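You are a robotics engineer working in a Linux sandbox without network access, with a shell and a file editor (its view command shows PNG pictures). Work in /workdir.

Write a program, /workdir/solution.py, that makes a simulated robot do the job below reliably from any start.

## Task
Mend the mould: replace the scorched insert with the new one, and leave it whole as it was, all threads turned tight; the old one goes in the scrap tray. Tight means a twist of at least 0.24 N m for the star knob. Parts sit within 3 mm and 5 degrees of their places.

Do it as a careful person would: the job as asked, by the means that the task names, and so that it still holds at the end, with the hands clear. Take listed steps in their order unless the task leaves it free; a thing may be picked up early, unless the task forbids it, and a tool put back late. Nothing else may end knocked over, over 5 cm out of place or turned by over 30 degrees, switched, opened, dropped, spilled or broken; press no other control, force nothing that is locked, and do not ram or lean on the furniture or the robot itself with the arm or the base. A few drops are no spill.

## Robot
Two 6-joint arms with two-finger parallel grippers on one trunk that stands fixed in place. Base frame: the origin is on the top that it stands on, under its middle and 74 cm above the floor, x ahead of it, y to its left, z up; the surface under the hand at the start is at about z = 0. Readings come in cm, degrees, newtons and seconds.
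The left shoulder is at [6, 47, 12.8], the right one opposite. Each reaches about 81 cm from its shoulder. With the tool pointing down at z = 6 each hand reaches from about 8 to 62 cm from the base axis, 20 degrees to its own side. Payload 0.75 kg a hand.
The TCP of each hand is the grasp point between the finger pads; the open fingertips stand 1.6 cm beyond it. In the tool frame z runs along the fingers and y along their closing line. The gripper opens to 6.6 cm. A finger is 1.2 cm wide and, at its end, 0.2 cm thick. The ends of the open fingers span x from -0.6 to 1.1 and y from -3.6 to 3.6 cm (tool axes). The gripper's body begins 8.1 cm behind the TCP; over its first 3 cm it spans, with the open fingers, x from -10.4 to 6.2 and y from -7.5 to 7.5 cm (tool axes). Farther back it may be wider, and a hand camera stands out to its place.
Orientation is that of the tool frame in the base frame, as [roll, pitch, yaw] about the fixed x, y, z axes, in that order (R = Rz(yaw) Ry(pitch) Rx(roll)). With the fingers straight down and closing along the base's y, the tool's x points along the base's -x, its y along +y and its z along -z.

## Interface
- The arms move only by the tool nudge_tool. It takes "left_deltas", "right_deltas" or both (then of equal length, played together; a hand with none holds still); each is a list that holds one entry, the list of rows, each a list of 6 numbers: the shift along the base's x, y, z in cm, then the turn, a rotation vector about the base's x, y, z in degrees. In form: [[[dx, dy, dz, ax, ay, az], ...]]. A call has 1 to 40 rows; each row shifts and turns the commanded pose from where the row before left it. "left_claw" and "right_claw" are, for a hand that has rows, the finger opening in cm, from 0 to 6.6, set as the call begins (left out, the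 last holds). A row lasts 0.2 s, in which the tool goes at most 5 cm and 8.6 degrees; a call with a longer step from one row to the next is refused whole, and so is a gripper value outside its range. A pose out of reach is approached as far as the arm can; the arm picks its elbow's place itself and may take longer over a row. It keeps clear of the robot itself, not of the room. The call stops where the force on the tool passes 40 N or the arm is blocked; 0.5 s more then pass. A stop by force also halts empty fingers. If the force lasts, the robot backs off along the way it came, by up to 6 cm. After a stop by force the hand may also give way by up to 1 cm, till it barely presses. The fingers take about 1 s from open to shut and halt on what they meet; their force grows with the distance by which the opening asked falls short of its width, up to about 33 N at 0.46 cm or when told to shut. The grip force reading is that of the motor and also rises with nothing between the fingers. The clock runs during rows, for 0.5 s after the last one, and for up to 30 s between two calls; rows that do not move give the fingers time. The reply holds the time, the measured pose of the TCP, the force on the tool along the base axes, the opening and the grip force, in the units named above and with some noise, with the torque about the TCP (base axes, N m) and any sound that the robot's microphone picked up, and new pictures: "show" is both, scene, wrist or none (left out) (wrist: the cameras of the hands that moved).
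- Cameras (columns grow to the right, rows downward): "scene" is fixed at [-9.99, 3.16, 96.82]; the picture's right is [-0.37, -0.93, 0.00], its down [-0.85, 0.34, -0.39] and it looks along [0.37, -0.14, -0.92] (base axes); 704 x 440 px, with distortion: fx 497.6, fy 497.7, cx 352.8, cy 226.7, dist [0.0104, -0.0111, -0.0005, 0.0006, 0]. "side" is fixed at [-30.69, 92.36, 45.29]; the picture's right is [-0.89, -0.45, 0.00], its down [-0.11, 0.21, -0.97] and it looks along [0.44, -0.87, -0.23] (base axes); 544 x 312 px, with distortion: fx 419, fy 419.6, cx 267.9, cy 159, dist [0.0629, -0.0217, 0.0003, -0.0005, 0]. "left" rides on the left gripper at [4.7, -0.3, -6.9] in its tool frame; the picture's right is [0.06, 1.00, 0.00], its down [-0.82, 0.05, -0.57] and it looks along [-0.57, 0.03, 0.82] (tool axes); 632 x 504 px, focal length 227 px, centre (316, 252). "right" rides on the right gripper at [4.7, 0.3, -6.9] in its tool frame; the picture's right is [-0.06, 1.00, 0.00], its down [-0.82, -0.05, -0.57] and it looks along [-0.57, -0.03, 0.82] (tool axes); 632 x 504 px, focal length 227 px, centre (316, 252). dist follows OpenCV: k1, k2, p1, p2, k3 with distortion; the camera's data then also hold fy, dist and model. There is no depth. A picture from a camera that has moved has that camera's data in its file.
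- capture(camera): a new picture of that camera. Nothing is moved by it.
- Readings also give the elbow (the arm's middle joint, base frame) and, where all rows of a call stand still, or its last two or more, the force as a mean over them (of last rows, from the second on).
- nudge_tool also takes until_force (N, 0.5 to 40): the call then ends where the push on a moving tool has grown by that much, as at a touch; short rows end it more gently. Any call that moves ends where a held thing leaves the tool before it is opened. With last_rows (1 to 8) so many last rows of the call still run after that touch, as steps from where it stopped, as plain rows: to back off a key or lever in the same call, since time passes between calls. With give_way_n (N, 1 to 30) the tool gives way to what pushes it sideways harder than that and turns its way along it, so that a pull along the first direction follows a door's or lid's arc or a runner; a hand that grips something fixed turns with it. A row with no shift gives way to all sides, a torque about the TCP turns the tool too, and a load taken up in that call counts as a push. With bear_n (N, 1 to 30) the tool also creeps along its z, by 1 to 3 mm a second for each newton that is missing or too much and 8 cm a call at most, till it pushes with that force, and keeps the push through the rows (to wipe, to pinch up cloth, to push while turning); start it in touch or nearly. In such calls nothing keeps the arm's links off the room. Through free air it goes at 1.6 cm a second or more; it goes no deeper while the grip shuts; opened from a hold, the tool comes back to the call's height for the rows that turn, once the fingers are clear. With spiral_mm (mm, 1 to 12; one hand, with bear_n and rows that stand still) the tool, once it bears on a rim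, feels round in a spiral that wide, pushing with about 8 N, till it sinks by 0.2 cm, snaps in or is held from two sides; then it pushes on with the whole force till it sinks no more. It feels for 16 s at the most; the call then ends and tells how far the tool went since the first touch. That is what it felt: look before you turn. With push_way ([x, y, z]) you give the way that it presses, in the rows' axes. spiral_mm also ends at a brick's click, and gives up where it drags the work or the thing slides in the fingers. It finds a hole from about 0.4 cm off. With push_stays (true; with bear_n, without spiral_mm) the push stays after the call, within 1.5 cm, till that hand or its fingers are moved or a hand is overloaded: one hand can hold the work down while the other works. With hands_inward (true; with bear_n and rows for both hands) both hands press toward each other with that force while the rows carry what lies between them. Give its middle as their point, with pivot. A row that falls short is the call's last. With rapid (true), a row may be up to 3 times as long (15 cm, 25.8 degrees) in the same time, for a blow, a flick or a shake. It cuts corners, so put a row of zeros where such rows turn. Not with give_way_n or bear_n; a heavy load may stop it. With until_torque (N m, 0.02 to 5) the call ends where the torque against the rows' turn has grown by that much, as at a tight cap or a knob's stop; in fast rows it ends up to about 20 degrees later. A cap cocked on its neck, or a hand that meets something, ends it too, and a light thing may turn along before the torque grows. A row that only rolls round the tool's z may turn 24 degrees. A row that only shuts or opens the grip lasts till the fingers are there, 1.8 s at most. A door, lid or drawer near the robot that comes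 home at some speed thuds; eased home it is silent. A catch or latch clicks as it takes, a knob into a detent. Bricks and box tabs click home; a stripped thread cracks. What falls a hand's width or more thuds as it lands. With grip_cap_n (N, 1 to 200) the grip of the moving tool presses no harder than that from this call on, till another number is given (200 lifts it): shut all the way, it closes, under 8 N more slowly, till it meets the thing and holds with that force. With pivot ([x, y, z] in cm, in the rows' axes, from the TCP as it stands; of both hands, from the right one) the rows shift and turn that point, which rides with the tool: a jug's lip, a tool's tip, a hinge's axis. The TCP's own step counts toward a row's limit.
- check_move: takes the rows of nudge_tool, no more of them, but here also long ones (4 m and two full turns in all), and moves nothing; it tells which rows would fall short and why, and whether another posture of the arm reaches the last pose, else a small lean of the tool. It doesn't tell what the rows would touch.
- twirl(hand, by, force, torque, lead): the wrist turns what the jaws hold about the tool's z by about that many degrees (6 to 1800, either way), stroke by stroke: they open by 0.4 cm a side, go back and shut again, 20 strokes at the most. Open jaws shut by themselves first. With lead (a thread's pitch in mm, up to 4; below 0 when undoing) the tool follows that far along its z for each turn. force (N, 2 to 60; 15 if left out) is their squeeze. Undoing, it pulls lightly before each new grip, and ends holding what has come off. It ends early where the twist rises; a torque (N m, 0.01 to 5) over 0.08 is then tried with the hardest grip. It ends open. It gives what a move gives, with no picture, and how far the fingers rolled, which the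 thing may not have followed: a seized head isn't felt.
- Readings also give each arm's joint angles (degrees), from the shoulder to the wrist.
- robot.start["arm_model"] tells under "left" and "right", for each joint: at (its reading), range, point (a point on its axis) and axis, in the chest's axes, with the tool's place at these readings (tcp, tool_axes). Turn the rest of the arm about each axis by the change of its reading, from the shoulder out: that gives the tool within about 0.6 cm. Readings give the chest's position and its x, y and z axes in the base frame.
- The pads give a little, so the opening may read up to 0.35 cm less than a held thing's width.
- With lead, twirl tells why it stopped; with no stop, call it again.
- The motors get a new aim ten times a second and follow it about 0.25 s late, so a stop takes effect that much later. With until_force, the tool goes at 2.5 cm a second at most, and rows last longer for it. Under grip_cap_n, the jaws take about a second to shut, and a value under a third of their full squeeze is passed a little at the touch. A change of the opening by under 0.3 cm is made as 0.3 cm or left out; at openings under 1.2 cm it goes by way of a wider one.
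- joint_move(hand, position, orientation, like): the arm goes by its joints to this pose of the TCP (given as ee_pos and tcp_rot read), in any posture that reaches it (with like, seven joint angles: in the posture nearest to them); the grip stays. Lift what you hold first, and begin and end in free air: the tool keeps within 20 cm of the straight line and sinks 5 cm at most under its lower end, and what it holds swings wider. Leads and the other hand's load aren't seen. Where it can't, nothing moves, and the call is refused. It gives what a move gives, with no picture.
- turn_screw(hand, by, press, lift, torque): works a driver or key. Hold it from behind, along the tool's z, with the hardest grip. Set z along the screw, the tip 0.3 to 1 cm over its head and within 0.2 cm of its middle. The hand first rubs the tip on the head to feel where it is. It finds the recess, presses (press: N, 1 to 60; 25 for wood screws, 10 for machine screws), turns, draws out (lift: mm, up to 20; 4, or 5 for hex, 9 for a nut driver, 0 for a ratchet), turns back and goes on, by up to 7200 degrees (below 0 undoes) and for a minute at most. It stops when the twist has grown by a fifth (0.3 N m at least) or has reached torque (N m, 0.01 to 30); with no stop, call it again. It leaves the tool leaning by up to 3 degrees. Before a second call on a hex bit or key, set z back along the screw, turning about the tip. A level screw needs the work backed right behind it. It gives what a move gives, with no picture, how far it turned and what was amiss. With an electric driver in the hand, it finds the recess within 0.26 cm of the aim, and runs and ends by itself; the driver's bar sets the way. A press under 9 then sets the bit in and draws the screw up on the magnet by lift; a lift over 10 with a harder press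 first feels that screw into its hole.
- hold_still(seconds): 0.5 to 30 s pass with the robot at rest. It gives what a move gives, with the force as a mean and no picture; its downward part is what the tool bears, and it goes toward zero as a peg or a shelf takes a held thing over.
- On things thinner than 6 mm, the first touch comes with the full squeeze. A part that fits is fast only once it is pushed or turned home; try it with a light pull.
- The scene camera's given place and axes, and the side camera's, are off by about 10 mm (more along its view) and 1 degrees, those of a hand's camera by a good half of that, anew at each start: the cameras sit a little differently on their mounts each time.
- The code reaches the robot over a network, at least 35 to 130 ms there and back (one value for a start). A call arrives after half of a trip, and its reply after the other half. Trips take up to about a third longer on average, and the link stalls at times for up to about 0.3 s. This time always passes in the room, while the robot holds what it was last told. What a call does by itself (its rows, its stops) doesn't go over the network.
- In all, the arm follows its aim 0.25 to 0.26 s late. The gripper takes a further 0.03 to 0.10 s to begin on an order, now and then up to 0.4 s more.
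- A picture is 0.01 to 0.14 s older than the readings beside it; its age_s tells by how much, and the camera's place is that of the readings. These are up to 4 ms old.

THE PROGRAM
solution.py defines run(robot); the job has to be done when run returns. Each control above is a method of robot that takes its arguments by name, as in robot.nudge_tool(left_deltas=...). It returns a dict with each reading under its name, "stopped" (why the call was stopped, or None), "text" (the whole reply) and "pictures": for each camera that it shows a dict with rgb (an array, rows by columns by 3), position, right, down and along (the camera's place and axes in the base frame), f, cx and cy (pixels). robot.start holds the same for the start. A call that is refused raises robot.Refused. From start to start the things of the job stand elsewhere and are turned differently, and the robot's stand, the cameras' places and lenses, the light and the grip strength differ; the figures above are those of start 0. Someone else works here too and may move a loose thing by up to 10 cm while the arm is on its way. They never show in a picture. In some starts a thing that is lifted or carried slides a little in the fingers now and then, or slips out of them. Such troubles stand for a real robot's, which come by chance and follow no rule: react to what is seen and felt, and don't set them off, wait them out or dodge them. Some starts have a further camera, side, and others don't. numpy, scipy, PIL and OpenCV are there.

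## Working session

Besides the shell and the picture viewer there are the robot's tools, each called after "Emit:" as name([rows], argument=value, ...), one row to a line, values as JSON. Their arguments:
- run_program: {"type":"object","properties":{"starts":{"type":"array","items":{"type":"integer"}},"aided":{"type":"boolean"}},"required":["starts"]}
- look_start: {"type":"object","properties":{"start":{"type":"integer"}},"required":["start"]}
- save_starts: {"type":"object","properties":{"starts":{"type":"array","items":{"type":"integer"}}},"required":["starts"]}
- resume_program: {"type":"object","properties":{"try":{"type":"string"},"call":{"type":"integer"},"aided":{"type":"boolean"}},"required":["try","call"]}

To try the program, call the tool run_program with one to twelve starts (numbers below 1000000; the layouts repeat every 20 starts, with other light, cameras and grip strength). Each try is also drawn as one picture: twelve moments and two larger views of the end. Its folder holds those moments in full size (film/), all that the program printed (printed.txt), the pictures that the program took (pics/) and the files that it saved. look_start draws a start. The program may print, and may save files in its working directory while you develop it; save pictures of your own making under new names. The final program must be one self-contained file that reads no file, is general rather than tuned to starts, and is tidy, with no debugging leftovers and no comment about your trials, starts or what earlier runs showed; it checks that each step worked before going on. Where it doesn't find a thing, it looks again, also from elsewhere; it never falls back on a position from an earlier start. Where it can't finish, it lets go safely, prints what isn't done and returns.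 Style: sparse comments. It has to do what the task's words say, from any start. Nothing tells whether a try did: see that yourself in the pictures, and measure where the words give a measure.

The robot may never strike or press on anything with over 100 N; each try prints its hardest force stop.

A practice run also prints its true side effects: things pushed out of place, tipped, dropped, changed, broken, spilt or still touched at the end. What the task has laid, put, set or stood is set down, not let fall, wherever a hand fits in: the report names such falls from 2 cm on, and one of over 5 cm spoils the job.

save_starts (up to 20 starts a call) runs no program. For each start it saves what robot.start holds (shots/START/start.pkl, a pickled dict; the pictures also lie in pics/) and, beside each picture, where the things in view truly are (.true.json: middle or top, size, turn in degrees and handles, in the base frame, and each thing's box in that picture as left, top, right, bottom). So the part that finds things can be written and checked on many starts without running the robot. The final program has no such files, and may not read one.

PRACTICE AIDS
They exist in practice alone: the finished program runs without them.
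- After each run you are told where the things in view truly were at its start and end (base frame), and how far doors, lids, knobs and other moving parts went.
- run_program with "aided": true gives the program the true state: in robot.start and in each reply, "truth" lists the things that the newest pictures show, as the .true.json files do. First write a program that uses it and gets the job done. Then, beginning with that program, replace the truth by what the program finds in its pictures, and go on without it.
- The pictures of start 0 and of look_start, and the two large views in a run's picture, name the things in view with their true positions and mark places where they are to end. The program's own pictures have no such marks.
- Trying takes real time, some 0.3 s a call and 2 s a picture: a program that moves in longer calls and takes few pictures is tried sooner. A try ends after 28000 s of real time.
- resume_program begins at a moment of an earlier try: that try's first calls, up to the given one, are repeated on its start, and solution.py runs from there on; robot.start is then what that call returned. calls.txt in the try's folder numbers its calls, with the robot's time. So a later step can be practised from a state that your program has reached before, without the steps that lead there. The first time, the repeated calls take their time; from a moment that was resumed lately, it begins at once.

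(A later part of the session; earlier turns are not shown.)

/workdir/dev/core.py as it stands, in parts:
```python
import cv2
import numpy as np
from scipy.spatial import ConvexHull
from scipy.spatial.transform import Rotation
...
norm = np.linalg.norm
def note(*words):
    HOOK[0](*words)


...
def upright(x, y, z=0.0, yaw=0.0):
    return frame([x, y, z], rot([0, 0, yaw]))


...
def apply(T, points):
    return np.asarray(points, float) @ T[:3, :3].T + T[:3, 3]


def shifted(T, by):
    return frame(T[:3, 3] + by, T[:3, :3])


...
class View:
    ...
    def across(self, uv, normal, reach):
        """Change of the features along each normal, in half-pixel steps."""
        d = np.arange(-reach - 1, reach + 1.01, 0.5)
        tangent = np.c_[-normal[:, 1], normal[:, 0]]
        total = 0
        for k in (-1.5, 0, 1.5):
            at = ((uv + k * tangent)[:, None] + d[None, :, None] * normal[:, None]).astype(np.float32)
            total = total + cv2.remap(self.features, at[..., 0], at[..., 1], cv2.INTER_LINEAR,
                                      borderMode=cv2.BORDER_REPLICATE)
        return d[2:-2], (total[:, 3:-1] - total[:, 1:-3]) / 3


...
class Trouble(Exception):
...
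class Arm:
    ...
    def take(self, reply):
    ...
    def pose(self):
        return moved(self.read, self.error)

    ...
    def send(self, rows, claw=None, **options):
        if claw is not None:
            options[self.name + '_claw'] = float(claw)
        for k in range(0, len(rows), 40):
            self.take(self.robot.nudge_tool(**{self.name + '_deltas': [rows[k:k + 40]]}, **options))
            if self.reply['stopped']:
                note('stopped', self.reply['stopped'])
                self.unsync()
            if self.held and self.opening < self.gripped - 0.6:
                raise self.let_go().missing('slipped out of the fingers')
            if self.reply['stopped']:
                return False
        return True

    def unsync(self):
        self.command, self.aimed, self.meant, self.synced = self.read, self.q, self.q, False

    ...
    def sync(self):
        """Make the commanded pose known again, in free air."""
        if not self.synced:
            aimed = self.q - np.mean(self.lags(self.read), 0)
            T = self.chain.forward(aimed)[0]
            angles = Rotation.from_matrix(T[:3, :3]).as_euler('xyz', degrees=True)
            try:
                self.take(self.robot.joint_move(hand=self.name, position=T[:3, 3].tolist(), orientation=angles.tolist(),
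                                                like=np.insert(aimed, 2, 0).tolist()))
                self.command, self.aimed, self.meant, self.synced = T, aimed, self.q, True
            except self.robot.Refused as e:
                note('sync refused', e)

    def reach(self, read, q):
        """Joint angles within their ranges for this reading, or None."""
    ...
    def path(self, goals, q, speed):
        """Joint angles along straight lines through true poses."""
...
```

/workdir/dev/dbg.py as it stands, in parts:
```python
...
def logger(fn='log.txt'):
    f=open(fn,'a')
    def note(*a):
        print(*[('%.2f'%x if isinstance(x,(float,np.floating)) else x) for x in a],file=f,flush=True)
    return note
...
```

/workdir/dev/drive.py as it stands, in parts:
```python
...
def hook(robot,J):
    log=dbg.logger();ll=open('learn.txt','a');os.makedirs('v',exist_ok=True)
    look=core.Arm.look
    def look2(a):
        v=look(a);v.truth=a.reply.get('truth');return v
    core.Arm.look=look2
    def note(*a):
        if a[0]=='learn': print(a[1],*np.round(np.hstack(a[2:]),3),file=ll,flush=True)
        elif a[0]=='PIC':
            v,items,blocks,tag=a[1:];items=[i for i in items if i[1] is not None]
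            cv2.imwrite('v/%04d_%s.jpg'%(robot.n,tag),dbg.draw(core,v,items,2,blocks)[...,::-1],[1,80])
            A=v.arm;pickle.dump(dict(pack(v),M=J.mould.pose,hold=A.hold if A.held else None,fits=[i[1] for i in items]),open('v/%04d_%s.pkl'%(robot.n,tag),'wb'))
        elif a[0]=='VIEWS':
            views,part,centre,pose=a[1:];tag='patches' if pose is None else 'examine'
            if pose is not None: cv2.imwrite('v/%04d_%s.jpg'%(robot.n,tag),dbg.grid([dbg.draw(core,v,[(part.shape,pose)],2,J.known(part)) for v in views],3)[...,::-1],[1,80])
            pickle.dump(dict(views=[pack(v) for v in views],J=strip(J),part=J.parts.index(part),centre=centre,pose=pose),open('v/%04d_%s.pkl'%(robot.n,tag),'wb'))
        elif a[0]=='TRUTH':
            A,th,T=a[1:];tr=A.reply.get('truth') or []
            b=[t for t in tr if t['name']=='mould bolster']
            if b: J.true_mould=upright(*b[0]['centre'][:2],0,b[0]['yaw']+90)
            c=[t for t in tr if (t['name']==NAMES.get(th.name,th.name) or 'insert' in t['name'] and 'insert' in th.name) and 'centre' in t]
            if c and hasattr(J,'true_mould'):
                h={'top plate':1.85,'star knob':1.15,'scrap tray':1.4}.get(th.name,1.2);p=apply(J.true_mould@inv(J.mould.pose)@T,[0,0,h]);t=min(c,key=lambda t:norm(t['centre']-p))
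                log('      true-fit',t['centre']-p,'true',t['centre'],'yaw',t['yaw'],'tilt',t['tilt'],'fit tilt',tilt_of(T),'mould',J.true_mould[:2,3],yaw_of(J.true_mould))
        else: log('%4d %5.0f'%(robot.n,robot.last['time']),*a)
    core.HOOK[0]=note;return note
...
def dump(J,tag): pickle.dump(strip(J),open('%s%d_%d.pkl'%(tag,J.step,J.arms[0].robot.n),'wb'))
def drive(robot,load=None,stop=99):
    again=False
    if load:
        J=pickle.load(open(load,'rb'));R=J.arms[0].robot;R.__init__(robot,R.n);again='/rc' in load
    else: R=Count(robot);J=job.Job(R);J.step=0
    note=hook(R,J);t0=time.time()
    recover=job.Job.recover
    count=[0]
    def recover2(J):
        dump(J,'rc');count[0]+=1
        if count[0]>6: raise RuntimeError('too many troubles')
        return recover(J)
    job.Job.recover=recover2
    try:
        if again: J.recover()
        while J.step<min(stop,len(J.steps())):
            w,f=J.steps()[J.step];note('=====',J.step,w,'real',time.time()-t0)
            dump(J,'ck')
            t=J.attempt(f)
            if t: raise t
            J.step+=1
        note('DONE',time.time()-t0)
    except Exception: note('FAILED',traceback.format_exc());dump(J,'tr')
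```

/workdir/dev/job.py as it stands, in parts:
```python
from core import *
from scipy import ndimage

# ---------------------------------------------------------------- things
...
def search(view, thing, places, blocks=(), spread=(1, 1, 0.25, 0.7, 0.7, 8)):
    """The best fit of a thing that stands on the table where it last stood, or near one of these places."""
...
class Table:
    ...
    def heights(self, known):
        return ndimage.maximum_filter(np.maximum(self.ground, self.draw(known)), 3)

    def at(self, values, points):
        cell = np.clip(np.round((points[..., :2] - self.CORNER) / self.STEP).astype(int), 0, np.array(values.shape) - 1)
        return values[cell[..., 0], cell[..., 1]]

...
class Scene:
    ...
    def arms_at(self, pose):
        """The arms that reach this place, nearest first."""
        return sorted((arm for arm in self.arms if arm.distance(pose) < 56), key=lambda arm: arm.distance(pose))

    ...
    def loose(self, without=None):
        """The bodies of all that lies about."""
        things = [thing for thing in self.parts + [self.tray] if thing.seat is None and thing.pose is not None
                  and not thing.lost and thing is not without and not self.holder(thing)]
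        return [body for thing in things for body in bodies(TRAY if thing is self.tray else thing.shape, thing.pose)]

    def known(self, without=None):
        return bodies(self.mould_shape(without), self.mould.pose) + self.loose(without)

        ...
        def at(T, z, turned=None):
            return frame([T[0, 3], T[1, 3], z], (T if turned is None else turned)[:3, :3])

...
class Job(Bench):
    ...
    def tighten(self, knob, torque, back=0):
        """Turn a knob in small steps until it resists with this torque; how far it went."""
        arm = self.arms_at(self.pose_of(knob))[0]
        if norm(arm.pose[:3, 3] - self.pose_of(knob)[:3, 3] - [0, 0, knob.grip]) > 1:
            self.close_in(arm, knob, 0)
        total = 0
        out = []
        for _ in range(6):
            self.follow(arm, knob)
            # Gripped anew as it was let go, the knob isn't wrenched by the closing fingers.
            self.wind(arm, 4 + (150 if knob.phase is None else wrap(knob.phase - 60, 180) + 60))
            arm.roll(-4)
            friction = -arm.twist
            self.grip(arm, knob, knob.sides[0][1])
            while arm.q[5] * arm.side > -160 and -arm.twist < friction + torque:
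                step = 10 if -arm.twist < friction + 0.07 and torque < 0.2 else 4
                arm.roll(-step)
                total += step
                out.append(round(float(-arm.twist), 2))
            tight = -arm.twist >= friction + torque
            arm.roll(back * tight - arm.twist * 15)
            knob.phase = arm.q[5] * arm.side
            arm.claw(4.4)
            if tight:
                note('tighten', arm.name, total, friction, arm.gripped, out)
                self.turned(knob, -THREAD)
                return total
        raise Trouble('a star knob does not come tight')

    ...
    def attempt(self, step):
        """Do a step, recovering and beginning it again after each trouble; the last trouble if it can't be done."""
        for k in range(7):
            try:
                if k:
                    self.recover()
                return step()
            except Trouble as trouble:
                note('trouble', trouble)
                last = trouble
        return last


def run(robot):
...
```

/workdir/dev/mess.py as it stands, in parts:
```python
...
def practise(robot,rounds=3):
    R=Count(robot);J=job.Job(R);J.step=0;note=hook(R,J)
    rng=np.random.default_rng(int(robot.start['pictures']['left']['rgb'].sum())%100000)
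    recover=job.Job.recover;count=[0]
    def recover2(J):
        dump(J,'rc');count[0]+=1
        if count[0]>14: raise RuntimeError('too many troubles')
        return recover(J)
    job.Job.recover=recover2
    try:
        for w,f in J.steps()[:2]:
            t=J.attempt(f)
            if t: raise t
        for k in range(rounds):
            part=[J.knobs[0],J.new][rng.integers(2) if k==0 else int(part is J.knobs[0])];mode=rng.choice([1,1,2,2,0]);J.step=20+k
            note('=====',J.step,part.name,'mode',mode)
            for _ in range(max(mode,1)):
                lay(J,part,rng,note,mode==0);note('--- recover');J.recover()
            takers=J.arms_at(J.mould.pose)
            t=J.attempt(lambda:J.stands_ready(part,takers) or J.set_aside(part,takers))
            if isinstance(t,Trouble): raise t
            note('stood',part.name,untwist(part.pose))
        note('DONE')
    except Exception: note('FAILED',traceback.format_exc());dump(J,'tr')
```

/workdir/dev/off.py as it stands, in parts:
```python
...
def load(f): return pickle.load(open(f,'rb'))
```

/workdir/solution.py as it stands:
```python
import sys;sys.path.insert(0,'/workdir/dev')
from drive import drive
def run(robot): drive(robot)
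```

```bash
cd /workdir; ls runs/029_start107/v | sed -n 1,200p | tr '\n' ' '; grep -n "=====" runs/029_start107/log.txt; ls runs/029_start107/pics | head -5;  ls runs/029_start107/pics | wc -l
```

```text
0026_locate.jpg 0026_locate.pkl 0028_locate.jpg 0028_locate.pkl 0031_locate.jpg 0031_locate.pkl 0033_locate.jpg 0033_locate.pkl 0037_locate.jpg 0037_locate.pkl 0039_locate.jpg 0039_locate.pkl 0043_locate.jpg 0043_locate.pkl 0056_locate.jpg 0056_locate.pkl 0063_locate.jpg 0063_locate.pkl 0083_locate.jpg 0083_locate.pkl 0092_inspect.jpg 0092_inspect.pkl 0095_inspect.jpg 0095_inspect.pkl 0103_sight.jpg 0103_sight.pkl 0107_locate.jpg 0107_locate.pkl 0109_locate.jpg 0109_locate.pkl 0111_locate.jpg 0111_locate.pkl 0148_inspect.jpg 0148_inspect.pkl 0151_inspect.jpg 0151_inspect.pkl 0159_sight.jpg 0159_sight.pkl 0163_locate.jpg 0163_locate.pkl 0165_locate.jpg 0165_locate.pkl 0167_locate.jpg 0167_locate.pkl 0178_inspect.jpg 0178_inspect.pkl 0181_inspect.jpg 0181_inspect.pkl 0192_sight.jpg 0192_sight.pkl 0196_locate.jpg 0196_locate.pkl 0199_locate.jpg 0199_locate.pkl 0201_locate.jpg 0201_locate.pkl 0203_locate.jpg 0203_locate.pkl 0211_inspect.jpg 0211_inspect.pkl 0214_sight.jpg 0214_sight.pkl 0215_inspect.jpg 0215_inspect.pkl 0217_sight.jpg 0217_sight.pkl 0231_sight.jpg 0231_sight.pkl 0232_sight.jpg 0232_sight.pkl 0235_sight.jpg 0235_sight.pkl 0237_sight.jpg 0237_sight.pkl 0241_sight.jpg 0241_sight.pkl 0245_inspect.jpg 0245_inspect.pkl 0248_inspect.jpg 0248_inspect.pkl 0248_locate.jpg 0248_locate.pkl 0251_inspect.jpg 0251_inspect.pkl 0251_locate.jpg 0251_locate.pkl 0253_inspect.jpg 0253_inspect.pkl 0253_locate.jpg 0253_locate.pkl 0267_locate.jpg 0267_locate.pkl 0267_measure.jpg 0267_measure.pkl 0271_sight.jpg 0271_sight.pkl 0274_sight.jpg 0274_sight.pkl 0277_sight.jpg 0277_sight.pkl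 0281_inspect.jpg 0281_inspect.pkl 0284_inspect.jpg 0284_inspect.pkl 0284_locate.jpg 0284_locate.pkl 0287_inspect.jpg 0287_inspect.pkl 0287_locate.jpg 0287_locate.pkl 0310_locate.jpg 0310_locate.pkl 0310_measure.jpg 0310_measure.pkl 0313_sight.jpg 0313_sight.pkl 0315_sight.jpg 0315_sight.pkl 0318_sight.jpg 0318_sight.pkl 0322_inspect.jpg 0322_inspect.pkl 0325_inspect.jpg 0325_inspect.pkl 0325_locate.jpg 0325_locate.pkl 0328_inspect.jpg 0328_inspect.pkl 0328_locate.jpg 0328_locate.pkl 0342_locate.jpg 0342_locate.pkl 0358_locate.jpg 0358_locate.pkl 0373_sight.jpg 0373_sight.pkl 0375_sight.jpg 0375_sight.pkl 0378_sight.jpg 0378_sight.pkl 0382_inspect.jpg 0382_inspect.pkl 0385_inspect.jpg 0385_inspect.pkl 0385_locate.jpg 0385_locate.pkl 0387_inspect.jpg 0387_inspect.pkl 0387_locate.jpg 0387_locate.pkl 0418_locate.jpg 0418_locate.pkl 0484_locate.jpg 0484_locate.pkl 0486_locate.jpg 0486_locate.pkl 0488_locate.jpg 0488_locate.pkl 0521_locate.jpg 0521_locate.pkl 0523_locate.jpg 0523_locate.pkl 0525_locate.jpg 0525_locate.pkl 0552_locate.jpg 0552_locate.pkl 0554_locate.jpg 0554_locate.pkl 0556_locate.jpg 0556_locate.pkl 0571_locate.jpg 0571_locate.pkl 0573_locate.jpg 0573_locate.pkl 0575_locate.jpg 0575_locate.pkl 1:   0     0 ===== 0 find the parts real 0.00
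13:  34    94 ===== 1 take off the first star knob real 241.84
51: 103   215 ===== 2 take off the second star knob real 371.31
83: 159   324 ===== 3 lift off the top plate real 485.64
114: 192   375 ===== 4 tell the scorched insert real 537.30
118: 196   381 ===== 5 put it in the scrap tray real 542.99
151: 232   429 ===== 6 fit the new insert real 592.28
190: 267   475 ===== 7 put the top plate back real 641.32
233: 310   535 ===== 8 run on the first star knob real 701.58
273: 368   634 ===== 9 run on the second star knob real 803.69
314: 433   749 ===== 10 tighten both real 918.40
348: 583   935 ===== 11 clear the hands real 1134.13
000_left.json
000_left.png
000_right.json
000_right.png
000_scene.json
178
```

```bash
cd /workdir; python3 - <<'E'
import pickle,cv2,numpy as np,sys
sys.path.insert(0,'dev')
ims=[]
for n,c in (('0267_measure',None),('0237_sight',None),('0241_sight',None),('0251_locate',None),('0201_locate',None),('0196_locate',None)):
    d=pickle.load(open('runs/029_start107/v/%s.pkl'%n,'rb'))
    im=cv2.imdecode(d['jpg'],1)
    im=im[200:460,170:470]
    im=cv2.resize(im,None,fx=2,fy=2,interpolation=cv2.INTER_CUBIC)
    im=(255*(im/255.)**0.7).astype(np.uint8)
    ims.append(im[...,::-1])
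cv2.imwrite('m1.png',np.vstack([np.hstack(ims[:3]),np.hstack(ims[3:])]))
E
```

```text
(no output)
```

View /workdir/m1.png

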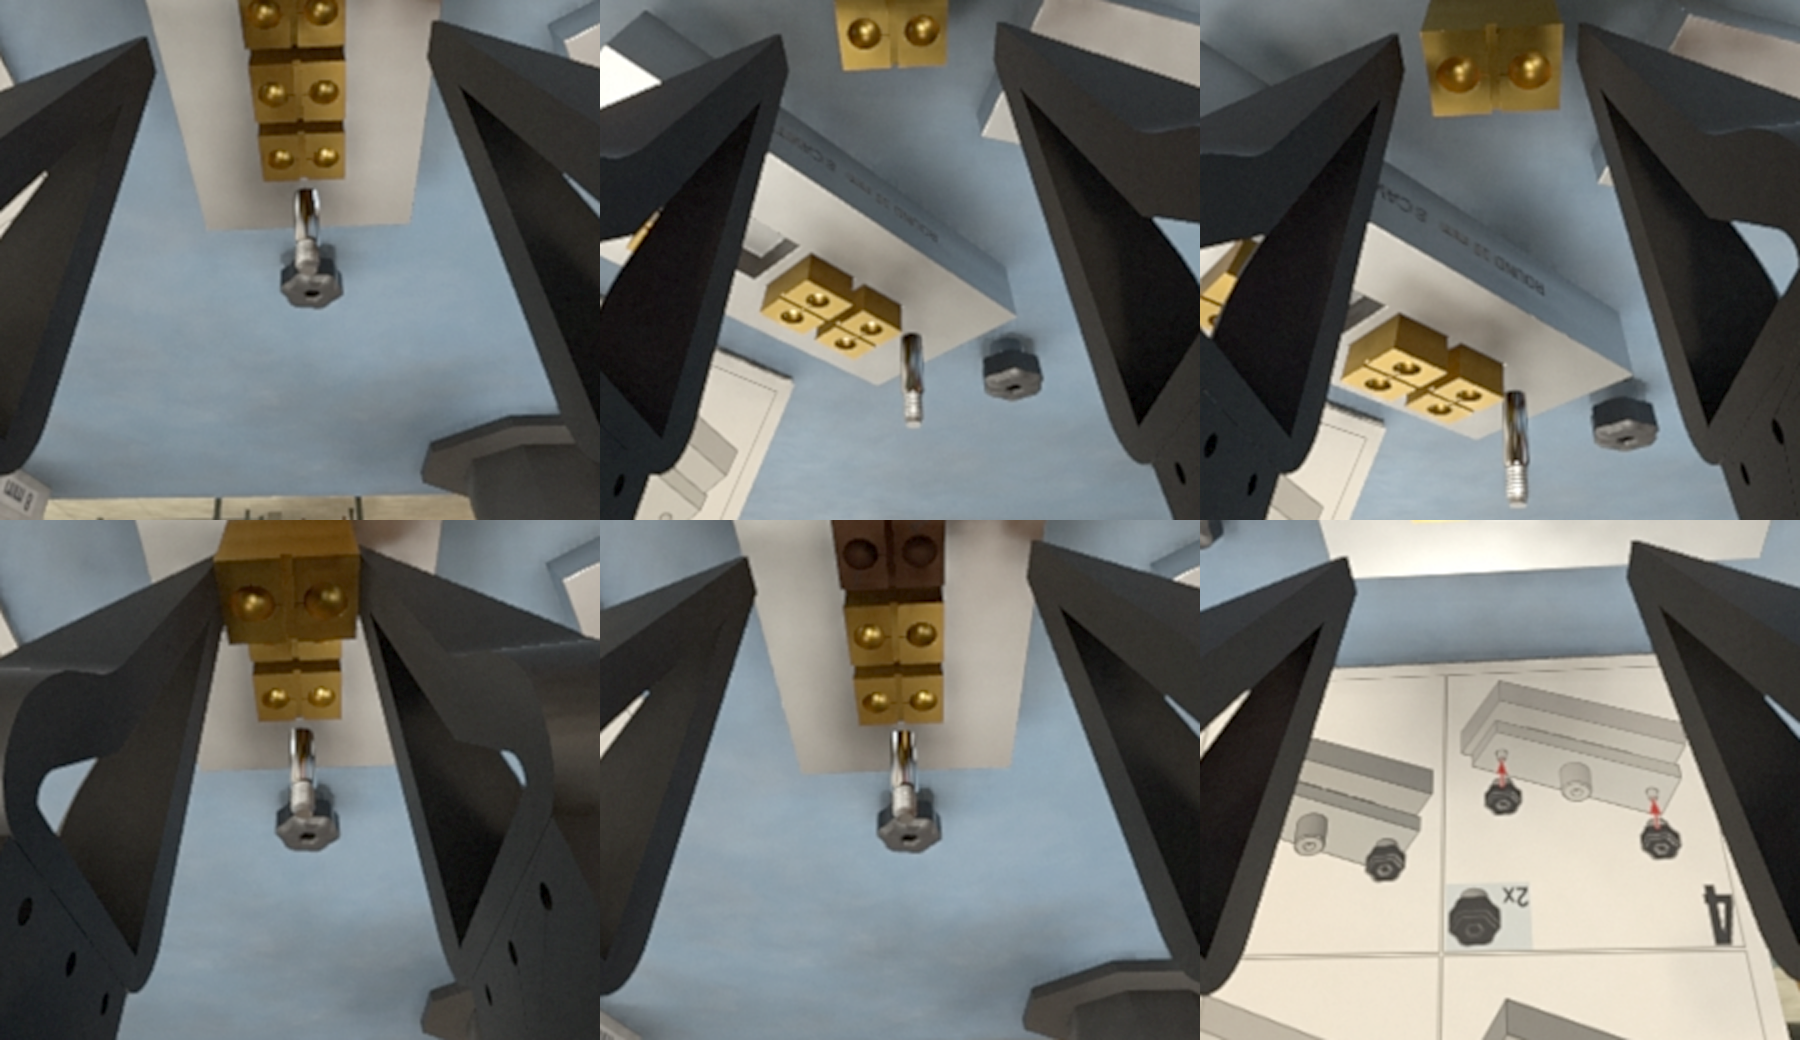

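```bash
cd /workdir; cp dev/core.py dev/core_v3.py; cp dev/job.py dev/job_v3.py
python3 - <<'E'
import re
p='dev/core.py';s=open(p).read()
s=s.replace('''import cv2
import numpy as np
from scipy.spatial import ConvexHull''','''from contextlib import suppress

import cv2
import numpy as np
from scipy import ndimage
from scipy.spatial import ConvexHull''')
s=s.replace('''            try:
                self.take(self.robot.joint_move(hand=self.name, position=T[:3, 3].tolist(), orientation=angles.tolist(),
                                                like=np.insert(aimed, 2, 0).tolist()))
                self.command, self.aimed, self.meant, self.synced = T, aimed, self.q, True
            except self.robot.Refused as e:
                note('sync refused', e)
''','''            with suppress(self.robot.Refused):
                self.take(self.robot.joint_move(hand=self.name, position=T[:3, 3].tolist(), orientation=angles.tolist(),
                                                like=np.insert(aimed, 2, 0).tolist()))
                self.command, self.aimed, self.meant, self.synced = T, aimed, self.q, True
            note('synced' if self.synced else 'sync refused')
''')
s=s.replace('''            self.take(self.robot.nudge_tool(**{self.name + '_deltas': [rows[k:k + 40]]}, **options))
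''','''            try:
                self.take(self.robot.nudge_tool(**{self.name + '_deltas': [rows[k:k + 40]]}, **options))
            except self.robot.Refused:
                self.unsync()
                raise Trouble('a move was refused')
''')
open(p,'w').write(s)
p='dev/job.py';s=open(p).read()
s=s.replace("from core import *\nfrom scipy import ndimage\n","from core import *\n")
s=s.replace('''            except Trouble as trouble:
                note('trouble', trouble)
''','''            except Exception as trouble:
                note('trouble', trouble)
''')
s=s.replace('''        total = 0
        out = []
''','''        total = 0
''').replace('''                out.append(round(float(-arm.twist), 2))
''','''                note('TWIST', arm)
''').replace("note('tighten', arm.name, total, friction, arm.gripped, out)","note('tighten', arm.name, total, friction, arm.gripped)")
open(p,'w').write(s)
p='dev/drive.py';s=open(p).read()
s=s.replace('''        elif a[0]=='PIC':''','''        elif a[0]=='synced': pass
        elif a[0]=='TWIST': tw.append(round(float(-a[1].twist),2))
        elif a[0]=='tighten': log('%4d %5.0f'%(robot.n,robot.last['time']),*a,tw[:]);tw.clear()
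        elif a[0]=='trouble' and not isinstance(a[1],Trouble):
            log('%4d %5.0f'%(robot.n,robot.last['time']),'trouble BUG',traceback.format_exc())
        elif a[0]=='PIC':''')
s=s.replace("log=dbg.logger();","log=dbg.logger();tw=[];")
s=s.replace("raise RuntimeError('too many troubles')","raise Abort('too many troubles')")
s=s.replace("NAMES=","class Abort(BaseException): pass\nNAMES=")
s=s.replace("def drive(robot,load=None,stop=99):","def drive(robot,load=None,stop=99,before=None):")
s=s.replace("            dump(J,'ck')\n","            dump(J,'ck')\n            if before: before(J,note)\n")
s=s.replace("except Exception: note('FAILED'","except (Exception,Abort): note('FAILED'")
open(p,'w').write(s)
E
python3 - <<'E'
import pickle
d=pickle.load(open('/workdir/shots/0/start.pkl','rb'));print(d.keys())
E
cat dev/mess.py | head -60; python3 -c "import pyflakes" ; python3 -c "import pycodestyle"; python3 --version
```

```text
dict_keys(['stopped', 'text', 'time', 'left_ee_pos', 'left_tcp_rot', 'left_contact_force', 'left_moment', 'left_gripper_width', 'left_grip_force', 'left_joint angles', 'left_elbow', 'right_ee_pos', 'right_tcp_rot', 'right_contact_force', 'right_moment', 'right_gripper_width', 'right_grip_force', 'right_joint angles', 'right_elbow', 'chest position', 'chest axes', 'pictures', 'arm_model'])
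"""Practice only: lay a part down gently on its side or on the mould, then let the program find it and stand it up."""
from drive import *
from job import *
import job as jm
def lay(J,part,rng,note,on_mould=False):
    ways=jm.ways_to_grip
    def leaned(p,pose):
        for g in ways(p,pose):
            if g.tilt>=0 and 180-tilt_of(g.pose)>29 and abs(g.pose[2,1])<.3: g.cost=rng.random();g.tilt=0;yield g
    if not on_mould: jm.ways_to_grip=leaned
    try: arm=J.pick(part,J.arms)
    finally: jm.ways_to_grip=ways
    lean=0 if on_mould else 33 if arm.pose[2,0]<0 else -46
    H=J.table.heights(J.known(part));D=J.table.draw(J.known(part))
    for _ in range(3000):
        p=np.r_[(J.mould.pose if on_mould else arm.pose)[:2,3]+rng.uniform(-9,9,2),0]
        h=hand_down(p,arm.facing(frame(p))+rng.uniform(-130,130),lean);pts=apply(h@arm.hold,np.vstack([part.points,part.corners]))
        z=J.table.at(D,pts).max()
        if on_mould and (z<2 or z>5.5 or J.table.at(D,pts.mean(0))<z-.1) or not on_mould and J.table.at(H,pts).max()>0: continue
        h=shifted(h,[0,0,z-pts[:,2].min()]);P=apply(h,np.vstack([finger_points(4.4),HAND_BODY]))
        if J.table.clearance(H,P)>-.1 and trunk_clearance(P)>1.5 and arm.reaches(h) and arm.distance(h)<55: break
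    else: note('lay: no place');return J.put(arm,[arm])
    note('lay',part.name,untwist(h@arm.hold),'tilt',tilt_of(h@arm.hold),'level',z)
    J.travel(arm,shifted(h,[0,0,1.5]));arm.settle(shifted(h,[0,0,.7]),.4,.3,1.5);J.lower(arm,z);J.release(arm);J.withdraw(arm)
    part.pose=shifted(part.pose,np.r_[rng.uniform(-3,3,2),0]);part.lost=True
def practise(robot,rounds=3):
    R=Count(robot);J=job.Job(R);J.step=0;note=hook(R,J)
    rng=np.random.default_rng(int(robot.start['pictures']['left']['rgb'].sum())%100000)
    recover=job.Job.recover;count=[0]
    def recover2(J):
        dump(J,'rc');count[0]+=1
        if count[0]>14: raise RuntimeError('too many troubles')
        return recover(J)
    job.Job.recover=recover2
    try:
        for w,f in J.steps()[:2]:
            t=J.attempt(f)
            if t: raise t
        for k in range(rounds):
            part=[J.knobs[0],J.new][rng.integers(2) if k==0 else int(part is J.knobs[0])];mode=rng.choice([1,1,2,2,0]);J.step=20+k
            note('=====',J.step,part.name,'mode',mode)
            for _ in range(max(mode,1)):
                lay(J,part,rng,note,mode==0);note('--- recover');J.recover()
            takers=J.arms_at(J.mould.pose)
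            t=J.attempt(lambda:J.stands_ready(part,takers) or J.set_aside(part,takers))
            if isinstance(t,Trouble): raise t
            note('stood',part.name,untwist(part.pose))
        note('DONE')
    except Exception: note('FAILED',traceback.format_exc());dump(J,'tr')
Python 3.13.15Traceback (most recent call last):
  File "<string>", line 1, in <module>
    import pyflakes
ModuleNotFoundError: No module named 'pyflakes'
Traceback (most recent call last):
  File "<string>", line 1, in <module>
    import pycodestyle
ModuleNotFoundError: No module named 'pycodestyle'
```

```bash
cd /workdir; cat > dev/wrong.py <<'E'
"""Practice only: falsify what the program believes, so that its second looks are exercised."""
from drive import *
import job as jm
CASES=[(1,'mould',7,0),(2,'mould',3.5,8),(5,'mould',9,0),(6,'mould',8,10),(7,'mould',8,-15),(8,'mould',9,20),(10,'mould',3,0),
       (5,'tray',9,20),(5,'tray',9,-25),(6,'new',9,30),(7,'plate',9,-20),(7,'giveup',0,0)]
def wrong(robot,k=None):
    import re
    m=re.search(r'start(\d+)',os.getcwd());n=int(m.group(1)) if m else int(robot.start['pictures']['left']['rgb'].sum())
    step,what,far,yaw=CASES[n%12 if k is None else k];rng=np.random.default_rng(n)
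    def before(J,note):
        if J.step!=step: return
        if what=='giveup':
            def hover(*a): raise Trouble('forced')
            jm.Job.hover=hover;jm.Job.recover=plain
            old=jm.Job.__init__;jm.Job.__new__=lambda cls,r:J;jm.Job.__init__=lambda s,r:None
            steps=J.steps()[step:];jm.Job.steps=lambda s:steps
            jm.run(J.arms[0].robot);raise Abort('gave up')
        th=getattr(J,what);H=J.table.heights(J.known(th) if what!='mould' else J.loose())
        for _ in range(500):
            a=rng.uniform(0,6.3);T=shifted(th.pose@upright(0,0,0,yaw),[far*np.cos(a),far*np.sin(a),0]);P=apply(T,th.points)
            if J.table.at(H,P).max()==0 and norm(P[:,:2],axis=1).min()>9 and J.arms_at(T): break
        else: note('--- no place');return
        note('--- belief',what,th.pose[:2,3],'->',T[:2,3],yaw);th.pose=T
    plain=jm.Job.recover
    drive(robot,before=before)
E
printf "import sys;sys.path.insert(0,'/workdir/dev')\nfrom wrong import wrong\ndef run(robot): wrong(robot)\n" > solution.py; cat runs/029_start102/calls.txt | head -3; grep -n getcwd -r dev/*.py | head
```

```text
1 0.8 s joint_move
2 4.9 s nudge_tool
3 5.9 s nudge_tool
dev/wrong.py:8:    m=re.search(r'start(\d+)',os.getcwd());n=int(m.group(1)) if m else int(robot.start['pictures']['left']['rgb'].sum())
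```

Emit:
run_program(starts=[120,121,122,123,124,125,126,127,128,129,130,131], aided=true)

```text
start 120: the program ran to its end; ended at 1004 s after 630 calls; force stops 0; side effects: none; picture: runs/030_start120/film.png
truly, at the start (base frame, cm): insert middle [14.7, -15.0, 1.2], turned 101.0 degrees; mould top plate middle [21.0, -1.0, 5.6], turned -90.0 degrees; star knob middle [21.0, 6.4, 6.3], turned -90.0 degrees; star knob middle [21.0, -8.4, 6.3], turned -90.0 degrees; scrap tray top [25.6, -27.3, 0.4], turned -100.0 degrees; leaflet middle [46.4, -2.2, 13.3], turned -102.0 degrees; mould bolster middle [21.0, -1.0, 3.1], turned -90.0 degrees; scrap tray middle [25.6, -27.3, 1.4], turned -100.0 degrees; stock jar middle [56.8, -44.0, 5.5], turned 130.0 degrees; stock jar middle [58.0, -54.0, 5.5], turned 90.0 degrees
truly, at the end (base frame, cm): insert middle [21.0, -2.4, 2.6], turned 89.0 degrees; mould top plate middle [21.0, -1.0, 5.6], turned -91.0 degrees; star knob middle [21.0, 6.4, 6.4], turned -18.0 degrees; star knob middle [20.9, -8.4, 6.3], turned 133.0 degrees; scorched insert middle [25.4, -27.2, 1.6], turned -10.0 degrees; scrap tray top [25.6, -27.3, 0.4], turned -100.0 degrees; scrap tray middle [25.6, -27.3, 1.4], turned -100.0 degrees; mould bolster middle [20.9, -1.0, 3.1], turned -91.0 degrees; stock jar middle [56.8, -44.0, 5.5], turned 130.0 degrees; leaflet middle [46.4, -2.2, 13.3], turned -102.0 degrees; stock box middle [56.5, 49.6, 7.5], turned -92.0 degrees

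start 121: the program ran to its end; ended at 1208 s after 803 calls; force stops 0; side effects: none; picture: runs/030_start121/film.png
truly, at the start (base frame, cm): insert middle [19.8, -20.0, 1.2], turned 106.0 degrees; mould top plate middle [21.0, -6.0, 5.6], turned -90.0 degrees; star knob middle [21.0, 1.4, 6.3], turned -90.0 degrees; star knob middle [21.0, -13.4, 6.3], turned -90.0 degrees; scrap tray top [25.5, -34.6, 0.4], turned 9.0 degrees; stock box middle [56.5, 44.6, 7.5], turned -92.0 degrees; scrap tray middle [25.5, -34.6, 1.4], turned 9.0 degrees; stock box middle [56.5, 45.0, 2.5], turned -85.0 degrees; stock jar middle [56.8, -49.0, 5.5], turned 130.0 degrees; stock jar middle [58.0, -59.0, 5.5], turned 90.0 degrees; leaflet middle [41.9, -1.4, 13.3], turned -95.0 degrees
truly, at the end (base frame, cm): insert middle [21.1, -7.2, 2.6], turned 90.0 degrees; mould top plate middle [21.0, -5.7, 5.6], turned -90.0 degrees; star knob middle [21.0, 1.6, 6.3], turned -50.0 degrees; star knob middle [21.1, -13.2, 6.3], turned -115.0 degrees; scorched insert middle [25.7, -35.0, 1.6], turned -82.0 degrees; scrap tray top [25.5, -34.6, 0.4], turned 9.0 degrees; scrap tray middle [25.5, -34.6, 1.4], turned 9.0 degrees; mould bolster middle [21.1, -5.8, 3.1], turned -90.0 degrees; leaflet middle [41.9, -1.4, 13.3], turned -95.0 degrees; stock box middle [56.5, 44.6, 7.5], turned -92.0 degrees; stock box middle [56.5, 45.0, 2.5], turned -85.0 degrees

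start 122: the program ran to its end; ended at 1039 s after 690 calls; force stops 0; side effects: none; picture: runs/030_start122/film.png
truly, at the start (base frame, cm): insert middle [8.1, 5.8, 1.2], turned -127.0 degrees; mould top plate middle [26.0, 4.0, 5.6], turned -90.0 degrees; star knob middle [26.0, 11.4, 6.3], turned -90.0 degrees; star knob middle [26.0, -3.4, 6.3], turned -90.0 degrees; scrap tray top [26.9, -15.0, 0.4], turned -71.0 degrees; scrap tray middle [26.9, -15.0, 1.4], turned -71.0 degrees; leaflet middle [49.1, 9.4, 13.3], turned -96.0 degrees; mould bolster middle [26.0, 4.0, 3.1], turned -90.0 degrees; stock jar middle [61.8, -39.0, 5.5], turned 130.0 degrees
truly, at the end (base frame, cm): insert middle [26.0, 2.7, 2.6], turned 90.0 degrees; mould top plate middle [26.1, 4.0, 5.6], turned -90.0 degrees; star knob middle [26.1, 11.4, 6.4], turned 6.0 degrees; star knob middle [26.0, -3.4, 6.3], turned 11.0 degrees; scorched insert middle [26.6, -15.0, 1.6], turned -161.0 degrees; scrap tray top [26.9, -15.0, 0.4], turned -71.0 degrees; scrap tray middle [26.9, -15.0, 1.4], turned -71.0 degrees; mould bolster middle [26.0, 4.0, 3.1], turned -90.0 degrees; leaflet middle [49.1, 9.4, 13.3], turned -96.0 degrees

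start 123: the program ran to its end; ended at 986 s after 635 calls; force stops 0; side effects: none; picture: runs/030_start123/film.png
truly, at the start (base frame, cm): insert middle [21.0, 19.9, 1.2], turned -179.0 degrees; mould top plate middle [16.0, 4.0, 5.6], turned -90.0 degrees; star knob middle [16.0, 11.4, 6.3], turned -90.0 degrees; star knob middle [16.0, -3.4, 6.3], turned -90.0 degrees; scrap tray top [10.5, -19.9, 0.4], turned -84.0 degrees; leaflet middle [37.7, 14.4, 13.3], turned -94.0 degrees; mould bolster middle [16.0, 4.0, 3.1], turned -90.0 degrees; scrap tray middle [10.5, -19.9, 1.4], turned -84.0 degrees; stock box middle [51.5, 54.6, 7.5], turned -92.0 degrees; stock box middle [51.5, 55.0, 2.5], turned -85.0 degrees
truly, at the end (base frame, cm): insert middle [16.0, 2.8, 2.6], turned 90.0 degrees; mould top plate middle [16.0, 4.2, 5.6], turned -90.0 degrees; star knob middle [15.9, 11.7, 6.4], turned -23.0 degrees; star knob middle [15.9, -3.1, 6.3], turned -52.0 degrees; scorched insert middle [10.5, -19.8, 1.6], turned -174.0 degrees; scrap tray top [10.5, -19.9, 0.4], turned -84.0 degrees; scrap tray middle [10.5, -19.9, 1.4], turned -84.0 degrees; leaflet middle [37.7, 14.4, 13.3], turned -94.0 degrees; mould bolster middle [15.9, 4.3, 3.1], turned -90.0 degrees; stock jar middle [51.8, -39.0, 5.5], turned 130.0 degrees; stock jar middle [53.0, -49.0, 5.5], turned 90.0 degrees; stock box middle [51.5, 54.6, 7.5], turned -92.0 degrees; stock box middle [51.5, 55.0, 2.5], turned -85.0 degrees

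start 124: the program ran to its end; ended at 1004 s after 645 calls; force stops 0; side effects: none; picture: runs/030_start124/film.png
truly, at the start (base frame, cm): insert middle [9.0, -25.2, 1.2], turned 131.0 degrees; mould top plate middle [16.0, 4.0, 5.6], turned -90.0 degrees; star knob middle [16.0, 11.4, 6.3], turned -90.0 degrees; star knob middle [16.0, -3.4, 6.3], turned -90.0 degrees; scrap tray top [22.5, -15.6, 0.4], turned -147.0 degrees; leaflet middle [47.6, 2.4, 13.3], turned -89.0 degrees; stock jar middle [51.8, -39.0, 5.5], turned 130.0 degrees; stock jar middle [53.0, -49.0, 5.5], turned 90.0 degrees; mould bolster middle [16.0, 4.0, 3.1], turned -90.0 degrees; scrap tray middle [22.5, -15.6, 1.4], turned -147.0 degrees
truly, at the end (base frame, cm): insert middle [16.1, 2.8, 2.6], turned -90.0 degrees; mould top plate middle [16.1, 4.2, 5.6], turned -90.0 degrees; star knob middle [16.0, 11.6, 6.4], turned -5.0 degrees; star knob middle [16.1, -3.2, 6.3], turned -118.0 degrees; scorched insert middle [22.5, -15.7, 1.6], turned -58.0 degrees; scrap tray top [22.5, -15.6, 0.4], turned -147.0 degrees; scrap tray middle [22.5, -15.6, 1.4], turned -147.0 degrees; mould bolster middle [16.0, 4.2, 3.1], turned -90.0 degrees; stock jar middle [51.8, -39.0, 5.5], turned 130.0 degrees; stock box middle [51.5, 54.6, 7.5], turned -92.0 degrees; stock jar middle [53.0, -49.0, 5.5], turned 90.0 degrees; stock box middle [51.5, 55.0, 2.5], turned -85.0 degrees; leaflet middle [47.6, 2.4, 13.3], turned -89.0 degrees

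start 125: the program ran to its end; ended at 963 s after 634 calls; force stops 0; side effects: none; picture: runs/030_start125/film.png
truly, at the start (base frame, cm): insert middle [31.0, -1.8, 2.6], turned -90.0 degrees; insert middle [31.0, -4.6, 2.6], turned -90.0 degrees; insert middle [18.2, -10.9, 1.2], turned -13.0 degrees; insert middle [31.0, -10.2, 2.6], turned -90.0 degrees; mould top plate middle [31.0, -6.0, 5.6], turned -90.0 degrees; star knob middle [31.0, 1.4, 6.3], turned -90.0 degrees; star knob middle [31.0, -13.4, 6.3], turned -90.0 degrees; scorched insert middle [31.0, -7.4, 2.6], turned -90.0 degrees; scrap tray top [26.4, -24.5, 0.4], turned -61.0 degrees; mould bolster middle [31.0, -6.0, 3.1], turned -90.0 degrees; scrap tray middle [26.4, -24.5, 1.4], turned -61.0 degrees; leaflet middle [61.2, -2.2, 13.3], turned -84.0 degrees; stock jar middle [66.8, -49.0, 5.5], turned 130.0 degrees; stock jar middle [68.0, -59.0, 5.5], turned 90.0 degrees
truly, at the end (base frame, cm): insert middle [31.0, -1.9, 2.6], turned -91.0 degrees; insert middle [31.0, -4.7, 2.6], turned -91.0 degrees; insert middle [31.0, -7.5, 2.6], turned 90.0 degrees; insert middle [30.9, -10.3, 2.6], turned -91.0 degrees; mould top plate middle [31.0, -6.1, 5.6], turned -91.0 degrees; star knob middle [31.1, 1.3, 6.4], turned 6.0 degrees; star knob middle [30.9, -13.5, 6.3], turned 60.0 degrees; scorched insert middle [26.5, -24.2, 1.6], turned -151.0 degrees; scrap tray top [26.4, -24.5, 0.4], turned -61.0 degrees; scrap tray middle [26.4, -24.5, 1.4], turned -61.0 degrees; mould bolster middle [31.0, -6.1, 3.1], turned -91.0 degrees

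start 126: the program ran to its end; ended at 958 s after 629 calls; force stops 0; side effects: none; picture: runs/030_start126/film.png
truly, at the start (base frame, cm): insert middle [14.7, 5.6, 1.2], turned 55.0 degrees; mould top plate middle [26.0, 4.0, 5.6], turned -90.0 degrees; star knob middle [26.0, 11.4, 6.3], turned -90.0 degrees; star knob middle [26.0, -3.4, 6.3], turned -90.0 degrees; scrap tray top [28.5, -15.7, 0.4], turned -56.0 degrees; scrap tray middle [28.5, -15.7, 1.4], turned -56.0 degrees; leaflet middle [50.8, -2.3, 13.3], turned -90.0 degrees; mould bolster middle [26.0, 4.0, 3.1], turned -90.0 degrees; stock jar middle [61.8, -39.0, 5.5], turned 130.0 degrees
truly, at the end (base frame, cm): insert middle [25.9, 2.8, 2.6], turned -90.0 degrees; mould top plate middle [25.9, 4.2, 5.6], turned -90.0 degrees; star knob middle [25.9, 11.6, 6.4], turned 11.0 degrees; star knob middle [25.9, -3.2, 6.3], turned 69.0 degrees; scorched insert middle [28.4, -15.7, 1.6], turned -147.0 degrees; scrap tray top [28.5, -15.7, 0.4], turned -56.0 degrees; scrap tray middle [28.5, -15.7, 1.4], turned -56.0 degrees; mould bolster middle [25.9, 4.2, 3.1], turned -90.0 degrees

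start 127: the program ran to its end; ended at 954 s after 632 calls; force stops 0; side effects: none; picture: runs/030_start127/film.png
truly, at the start (base frame, cm): insert middle [15.7, -5.0, 1.2], turned -132.0 degrees; mould top plate middle [26.0, -1.0, 5.6], turned -90.0 degrees; star knob middle [26.0, 6.4, 6.3], turned -90.0 degrees; star knob middle [26.0, -8.4, 6.3], turned -90.0 degrees; scrap tray top [17.2, -26.5, 0.4], turned -173.0 degrees; mould bolster middle [26.0, -1.0, 3.1], turned -90.0 degrees; leaflet middle [47.1, -13.2, 13.3], turned -90.0 degrees; scrap tray middle [17.2, -26.5, 1.4], turned -173.0 degrees
truly, at the end (base frame, cm): insert middle [25.7, -2.2, 2.6], turned -89.0 degrees; mould top plate middle [25.7, -0.7, 5.6], turned -89.0 degrees; star knob middle [25.5, 6.6, 6.4], turned 5.0 degrees; star knob middle [25.8, -8.2, 6.3], turned 20.0 degrees; scorched insert middle [17.3, -26.4, 1.6], turned -83.0 degrees; scrap tray top [17.2, -26.5, 0.4], turned -173.0 degrees; scrap tray middle [17.2, -26.5, 1.4], turned -173.0 degrees; leaflet middle [47.1, -13.2, 13.3], turned -90.0 degrees; mould bolster middle [25.7, -0.8, 3.1], turned -89.0 degrees

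start 128: the program ran to its end; ended at 974 s after 616 calls; force stops 0; side effects: none; picture: runs/030_start128/film.png
truly, at the start (base frame, cm): insert middle [20.3, -20.6, 1.2], turned 114.0 degrees; mould top plate middle [31.0, -1.0, 5.6], turned -90.0 degrees; star knob middle [31.0, 6.4, 6.3], turned -90.0 degrees; star knob middle [31.0, -8.4, 6.3], turned -90.0 degrees; scrap tray top [36.0, -27.7, 0.4], turned 85.0 degrees; mould bolster middle [31.0, -1.0, 3.1], turned -90.0 degrees; leaflet middle [58.7, 0.4, 13.3], turned -93.0 degrees; scrap tray middle [36.0, -27.7, 1.4], turned 85.0 degrees
truly, at the end (base frame, cm): insert middle [31.0, -2.6, 2.6], turned -91.0 degrees; mould top plate middle [31.0, -1.2, 5.6], turned -91.0 degrees; star knob middle [31.1, 6.2, 6.4], turned 7.0 degrees; star knob middle [30.9, -8.6, 6.3], turned 72.0 degrees; scorched insert middle [35.8, -27.8, 1.6], turned -4.0 degrees; scrap tray top [36.0, -27.7, 0.4], turned 85.0 degrees; scrap tray middle [36.0, -27.7, 1.4], turned 85.0 degrees; mould bolster middle [31.0, -1.2, 3.1], turned -91.0 degrees

start 129: the program ran to its end; ended at 876 s after 578 calls; force stops 0; side effects: none; picture: runs/030_start129/film.png
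truly, at the start (base frame, cm): insert middle [11.1, -10.3, 1.2], turned 147.0 degrees; mould top plate middle [21.0, -1.0, 5.6], turned -90.0 degrees; star knob middle [21.0, 6.4, 6.3], turned -90.0 degrees; star knob middle [21.0, -8.4, 6.3], turned -90.0 degrees; scrap tray top [7.0, -21.2, 0.4], turned 16.0 degrees; mould bolster middle [21.0, -1.0, 3.1], turned -90.0 degrees; stock jar middle [56.8, -44.0, 5.5], turned 130.0 degrees; leaflet middle [48.0, -12.9, 13.3], turned -87.0 degrees; stock jar middle [58.0, -54.0, 5.5], turned 90.0 degrees; scrap tray middle [7.0, -21.2, 1.4], turned 16.0 degrees
truly, at the end (base frame, cm): insert middle [20.9, -2.4, 2.6], turned -90.0 degrees; mould top plate middle [21.0, -1.0, 5.6], turned -90.0 degrees; star knob middle [21.0, 6.4, 6.4], turned 42.0 degrees; star knob middle [20.9, -8.4, 6.3], turned 38.0 degrees; scorched insert middle [6.9, -20.9, 1.6], turned 106.0 degrees; scrap tray top [7.0, -21.2, 0.4], turned 16.0 degrees; scrap tray middle [7.0, -21.2, 1.4], turned 16.0 degrees; leaflet middle [48.0, -12.9, 13.3], turned -87.0 degrees; mould bolster middle [20.9, -1.0, 3.1], turned -90.0 degrees; stock jar middle [56.8, -44.0, 5.5], turned 130.0 degrees; stock box middle [56.5, 49.6, 7.5], turned -92.0 degrees

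start 130: the program ran to its end; ended at 893 s after 554 calls; force stops 0; side effects: none; picture: runs/030_start130/film.png
truly, at the start (base frame, cm): insert middle [12.7, -4.1, 1.2], turned 80.0 degrees; mould top plate middle [26.0, 4.0, 5.6], turned -90.0 degrees; star knob middle [26.0, 11.4, 6.3], turned -90.0 degrees; star knob middle [26.0, -3.4, 6.3], turned -90.0 degrees; scrap tray top [26.4, -24.4, 0.4], turned -166.0 degrees; mould bolster middle [26.0, 4.0, 3.1], turned -90.0 degrees; scrap tray middle [26.4, -24.4, 1.4], turned -166.0 degrees; leaflet middle [55.2, -5.1, 13.3], turned -86.0 degrees; stock jar middle [61.8, -39.0, 5.5], turned 130.0 degrees
truly, at the end (base frame, cm): insert middle [25.9, 2.9, 2.6], turned 91.0 degrees; mould top plate middle [26.0, 4.3, 5.6], turned -90.0 degrees; star knob middle [25.9, 11.7, 6.4], turned 21.0 degrees; star knob middle [26.0, -3.1, 6.3], turned -1.0 degrees; scorched insert middle [26.3, -24.4, 1.6], turned -76.0 degrees; scrap tray top [26.4, -24.4, 0.4], turned -166.0 degrees; scrap tray middle [26.4, -24.4, 1.4], turned -166.0 degrees; mould bolster middle [25.9, 4.3, 3.1], turned -89.0 degrees

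start 131: the program ran to its end; ended at 732 s after 457 calls; force stops 0; side effects: none; picture: runs/030_start131/film.png
truly, at the start (base frame, cm): insert middle [13.6, 5.6, 1.2], turned -156.0 degrees; mould top plate middle [26.0, 4.0, 5.6], turned -90.0 degrees; star knob middle [26.0, 11.4, 6.3], turned -90.0 degrees; star knob middle [26.0, -3.4, 6.3], turned -90.0 degrees; scrap tray top [26.6, -27.4, 0.4], turned 78.0 degrees; mould bolster middle [26.0, 4.0, 3.1], turned -90.0 degrees; leaflet middle [52.5, -7.3, 13.3], turned -103.0 degrees; scrap tray middle [26.6, -27.4, 1.4], turned 78.0 degrees; stock jar middle [61.8, -39.0, 5.5], turned 130.0 degrees
truly, at the end (base frame, cm): insert middle [26.0, 8.2, 2.6], turned -90.0 degrees; insert middle [26.0, 5.4, 2.6], turned -90.0 degrees; insert middle [26.0, 2.7, 2.6], turned 90.0 degrees; insert middle [26.0, -0.2, 2.6], turned -90.0 degrees; mould top plate middle [37.5, 9.9, 1.8], turned -90.0 degrees; star knob middle [25.6, 20.3, 1.2], turned 16.0 degrees; star knob middle [25.6, -12.6, 1.2], turned 15.0 degrees; scorched insert middle [27.0, -27.6, 1.6], turned -14.0 degrees; scrap tray top [26.6, -27.4, 0.4], turned 78.0 degrees; scrap tray middle [26.6, -27.4, 1.4], turned 78.0 degrees; mould bolster middle [26.0, 4.0, 3.1], turned -90.0 degrees; leaflet middle [52.5, -7.3, 13.3], turned -103.0 degrees
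Stopped because forced. Not done: put the top plate back, run on the first star knob, run on the second star knob, tighten both, clear the hands.
```

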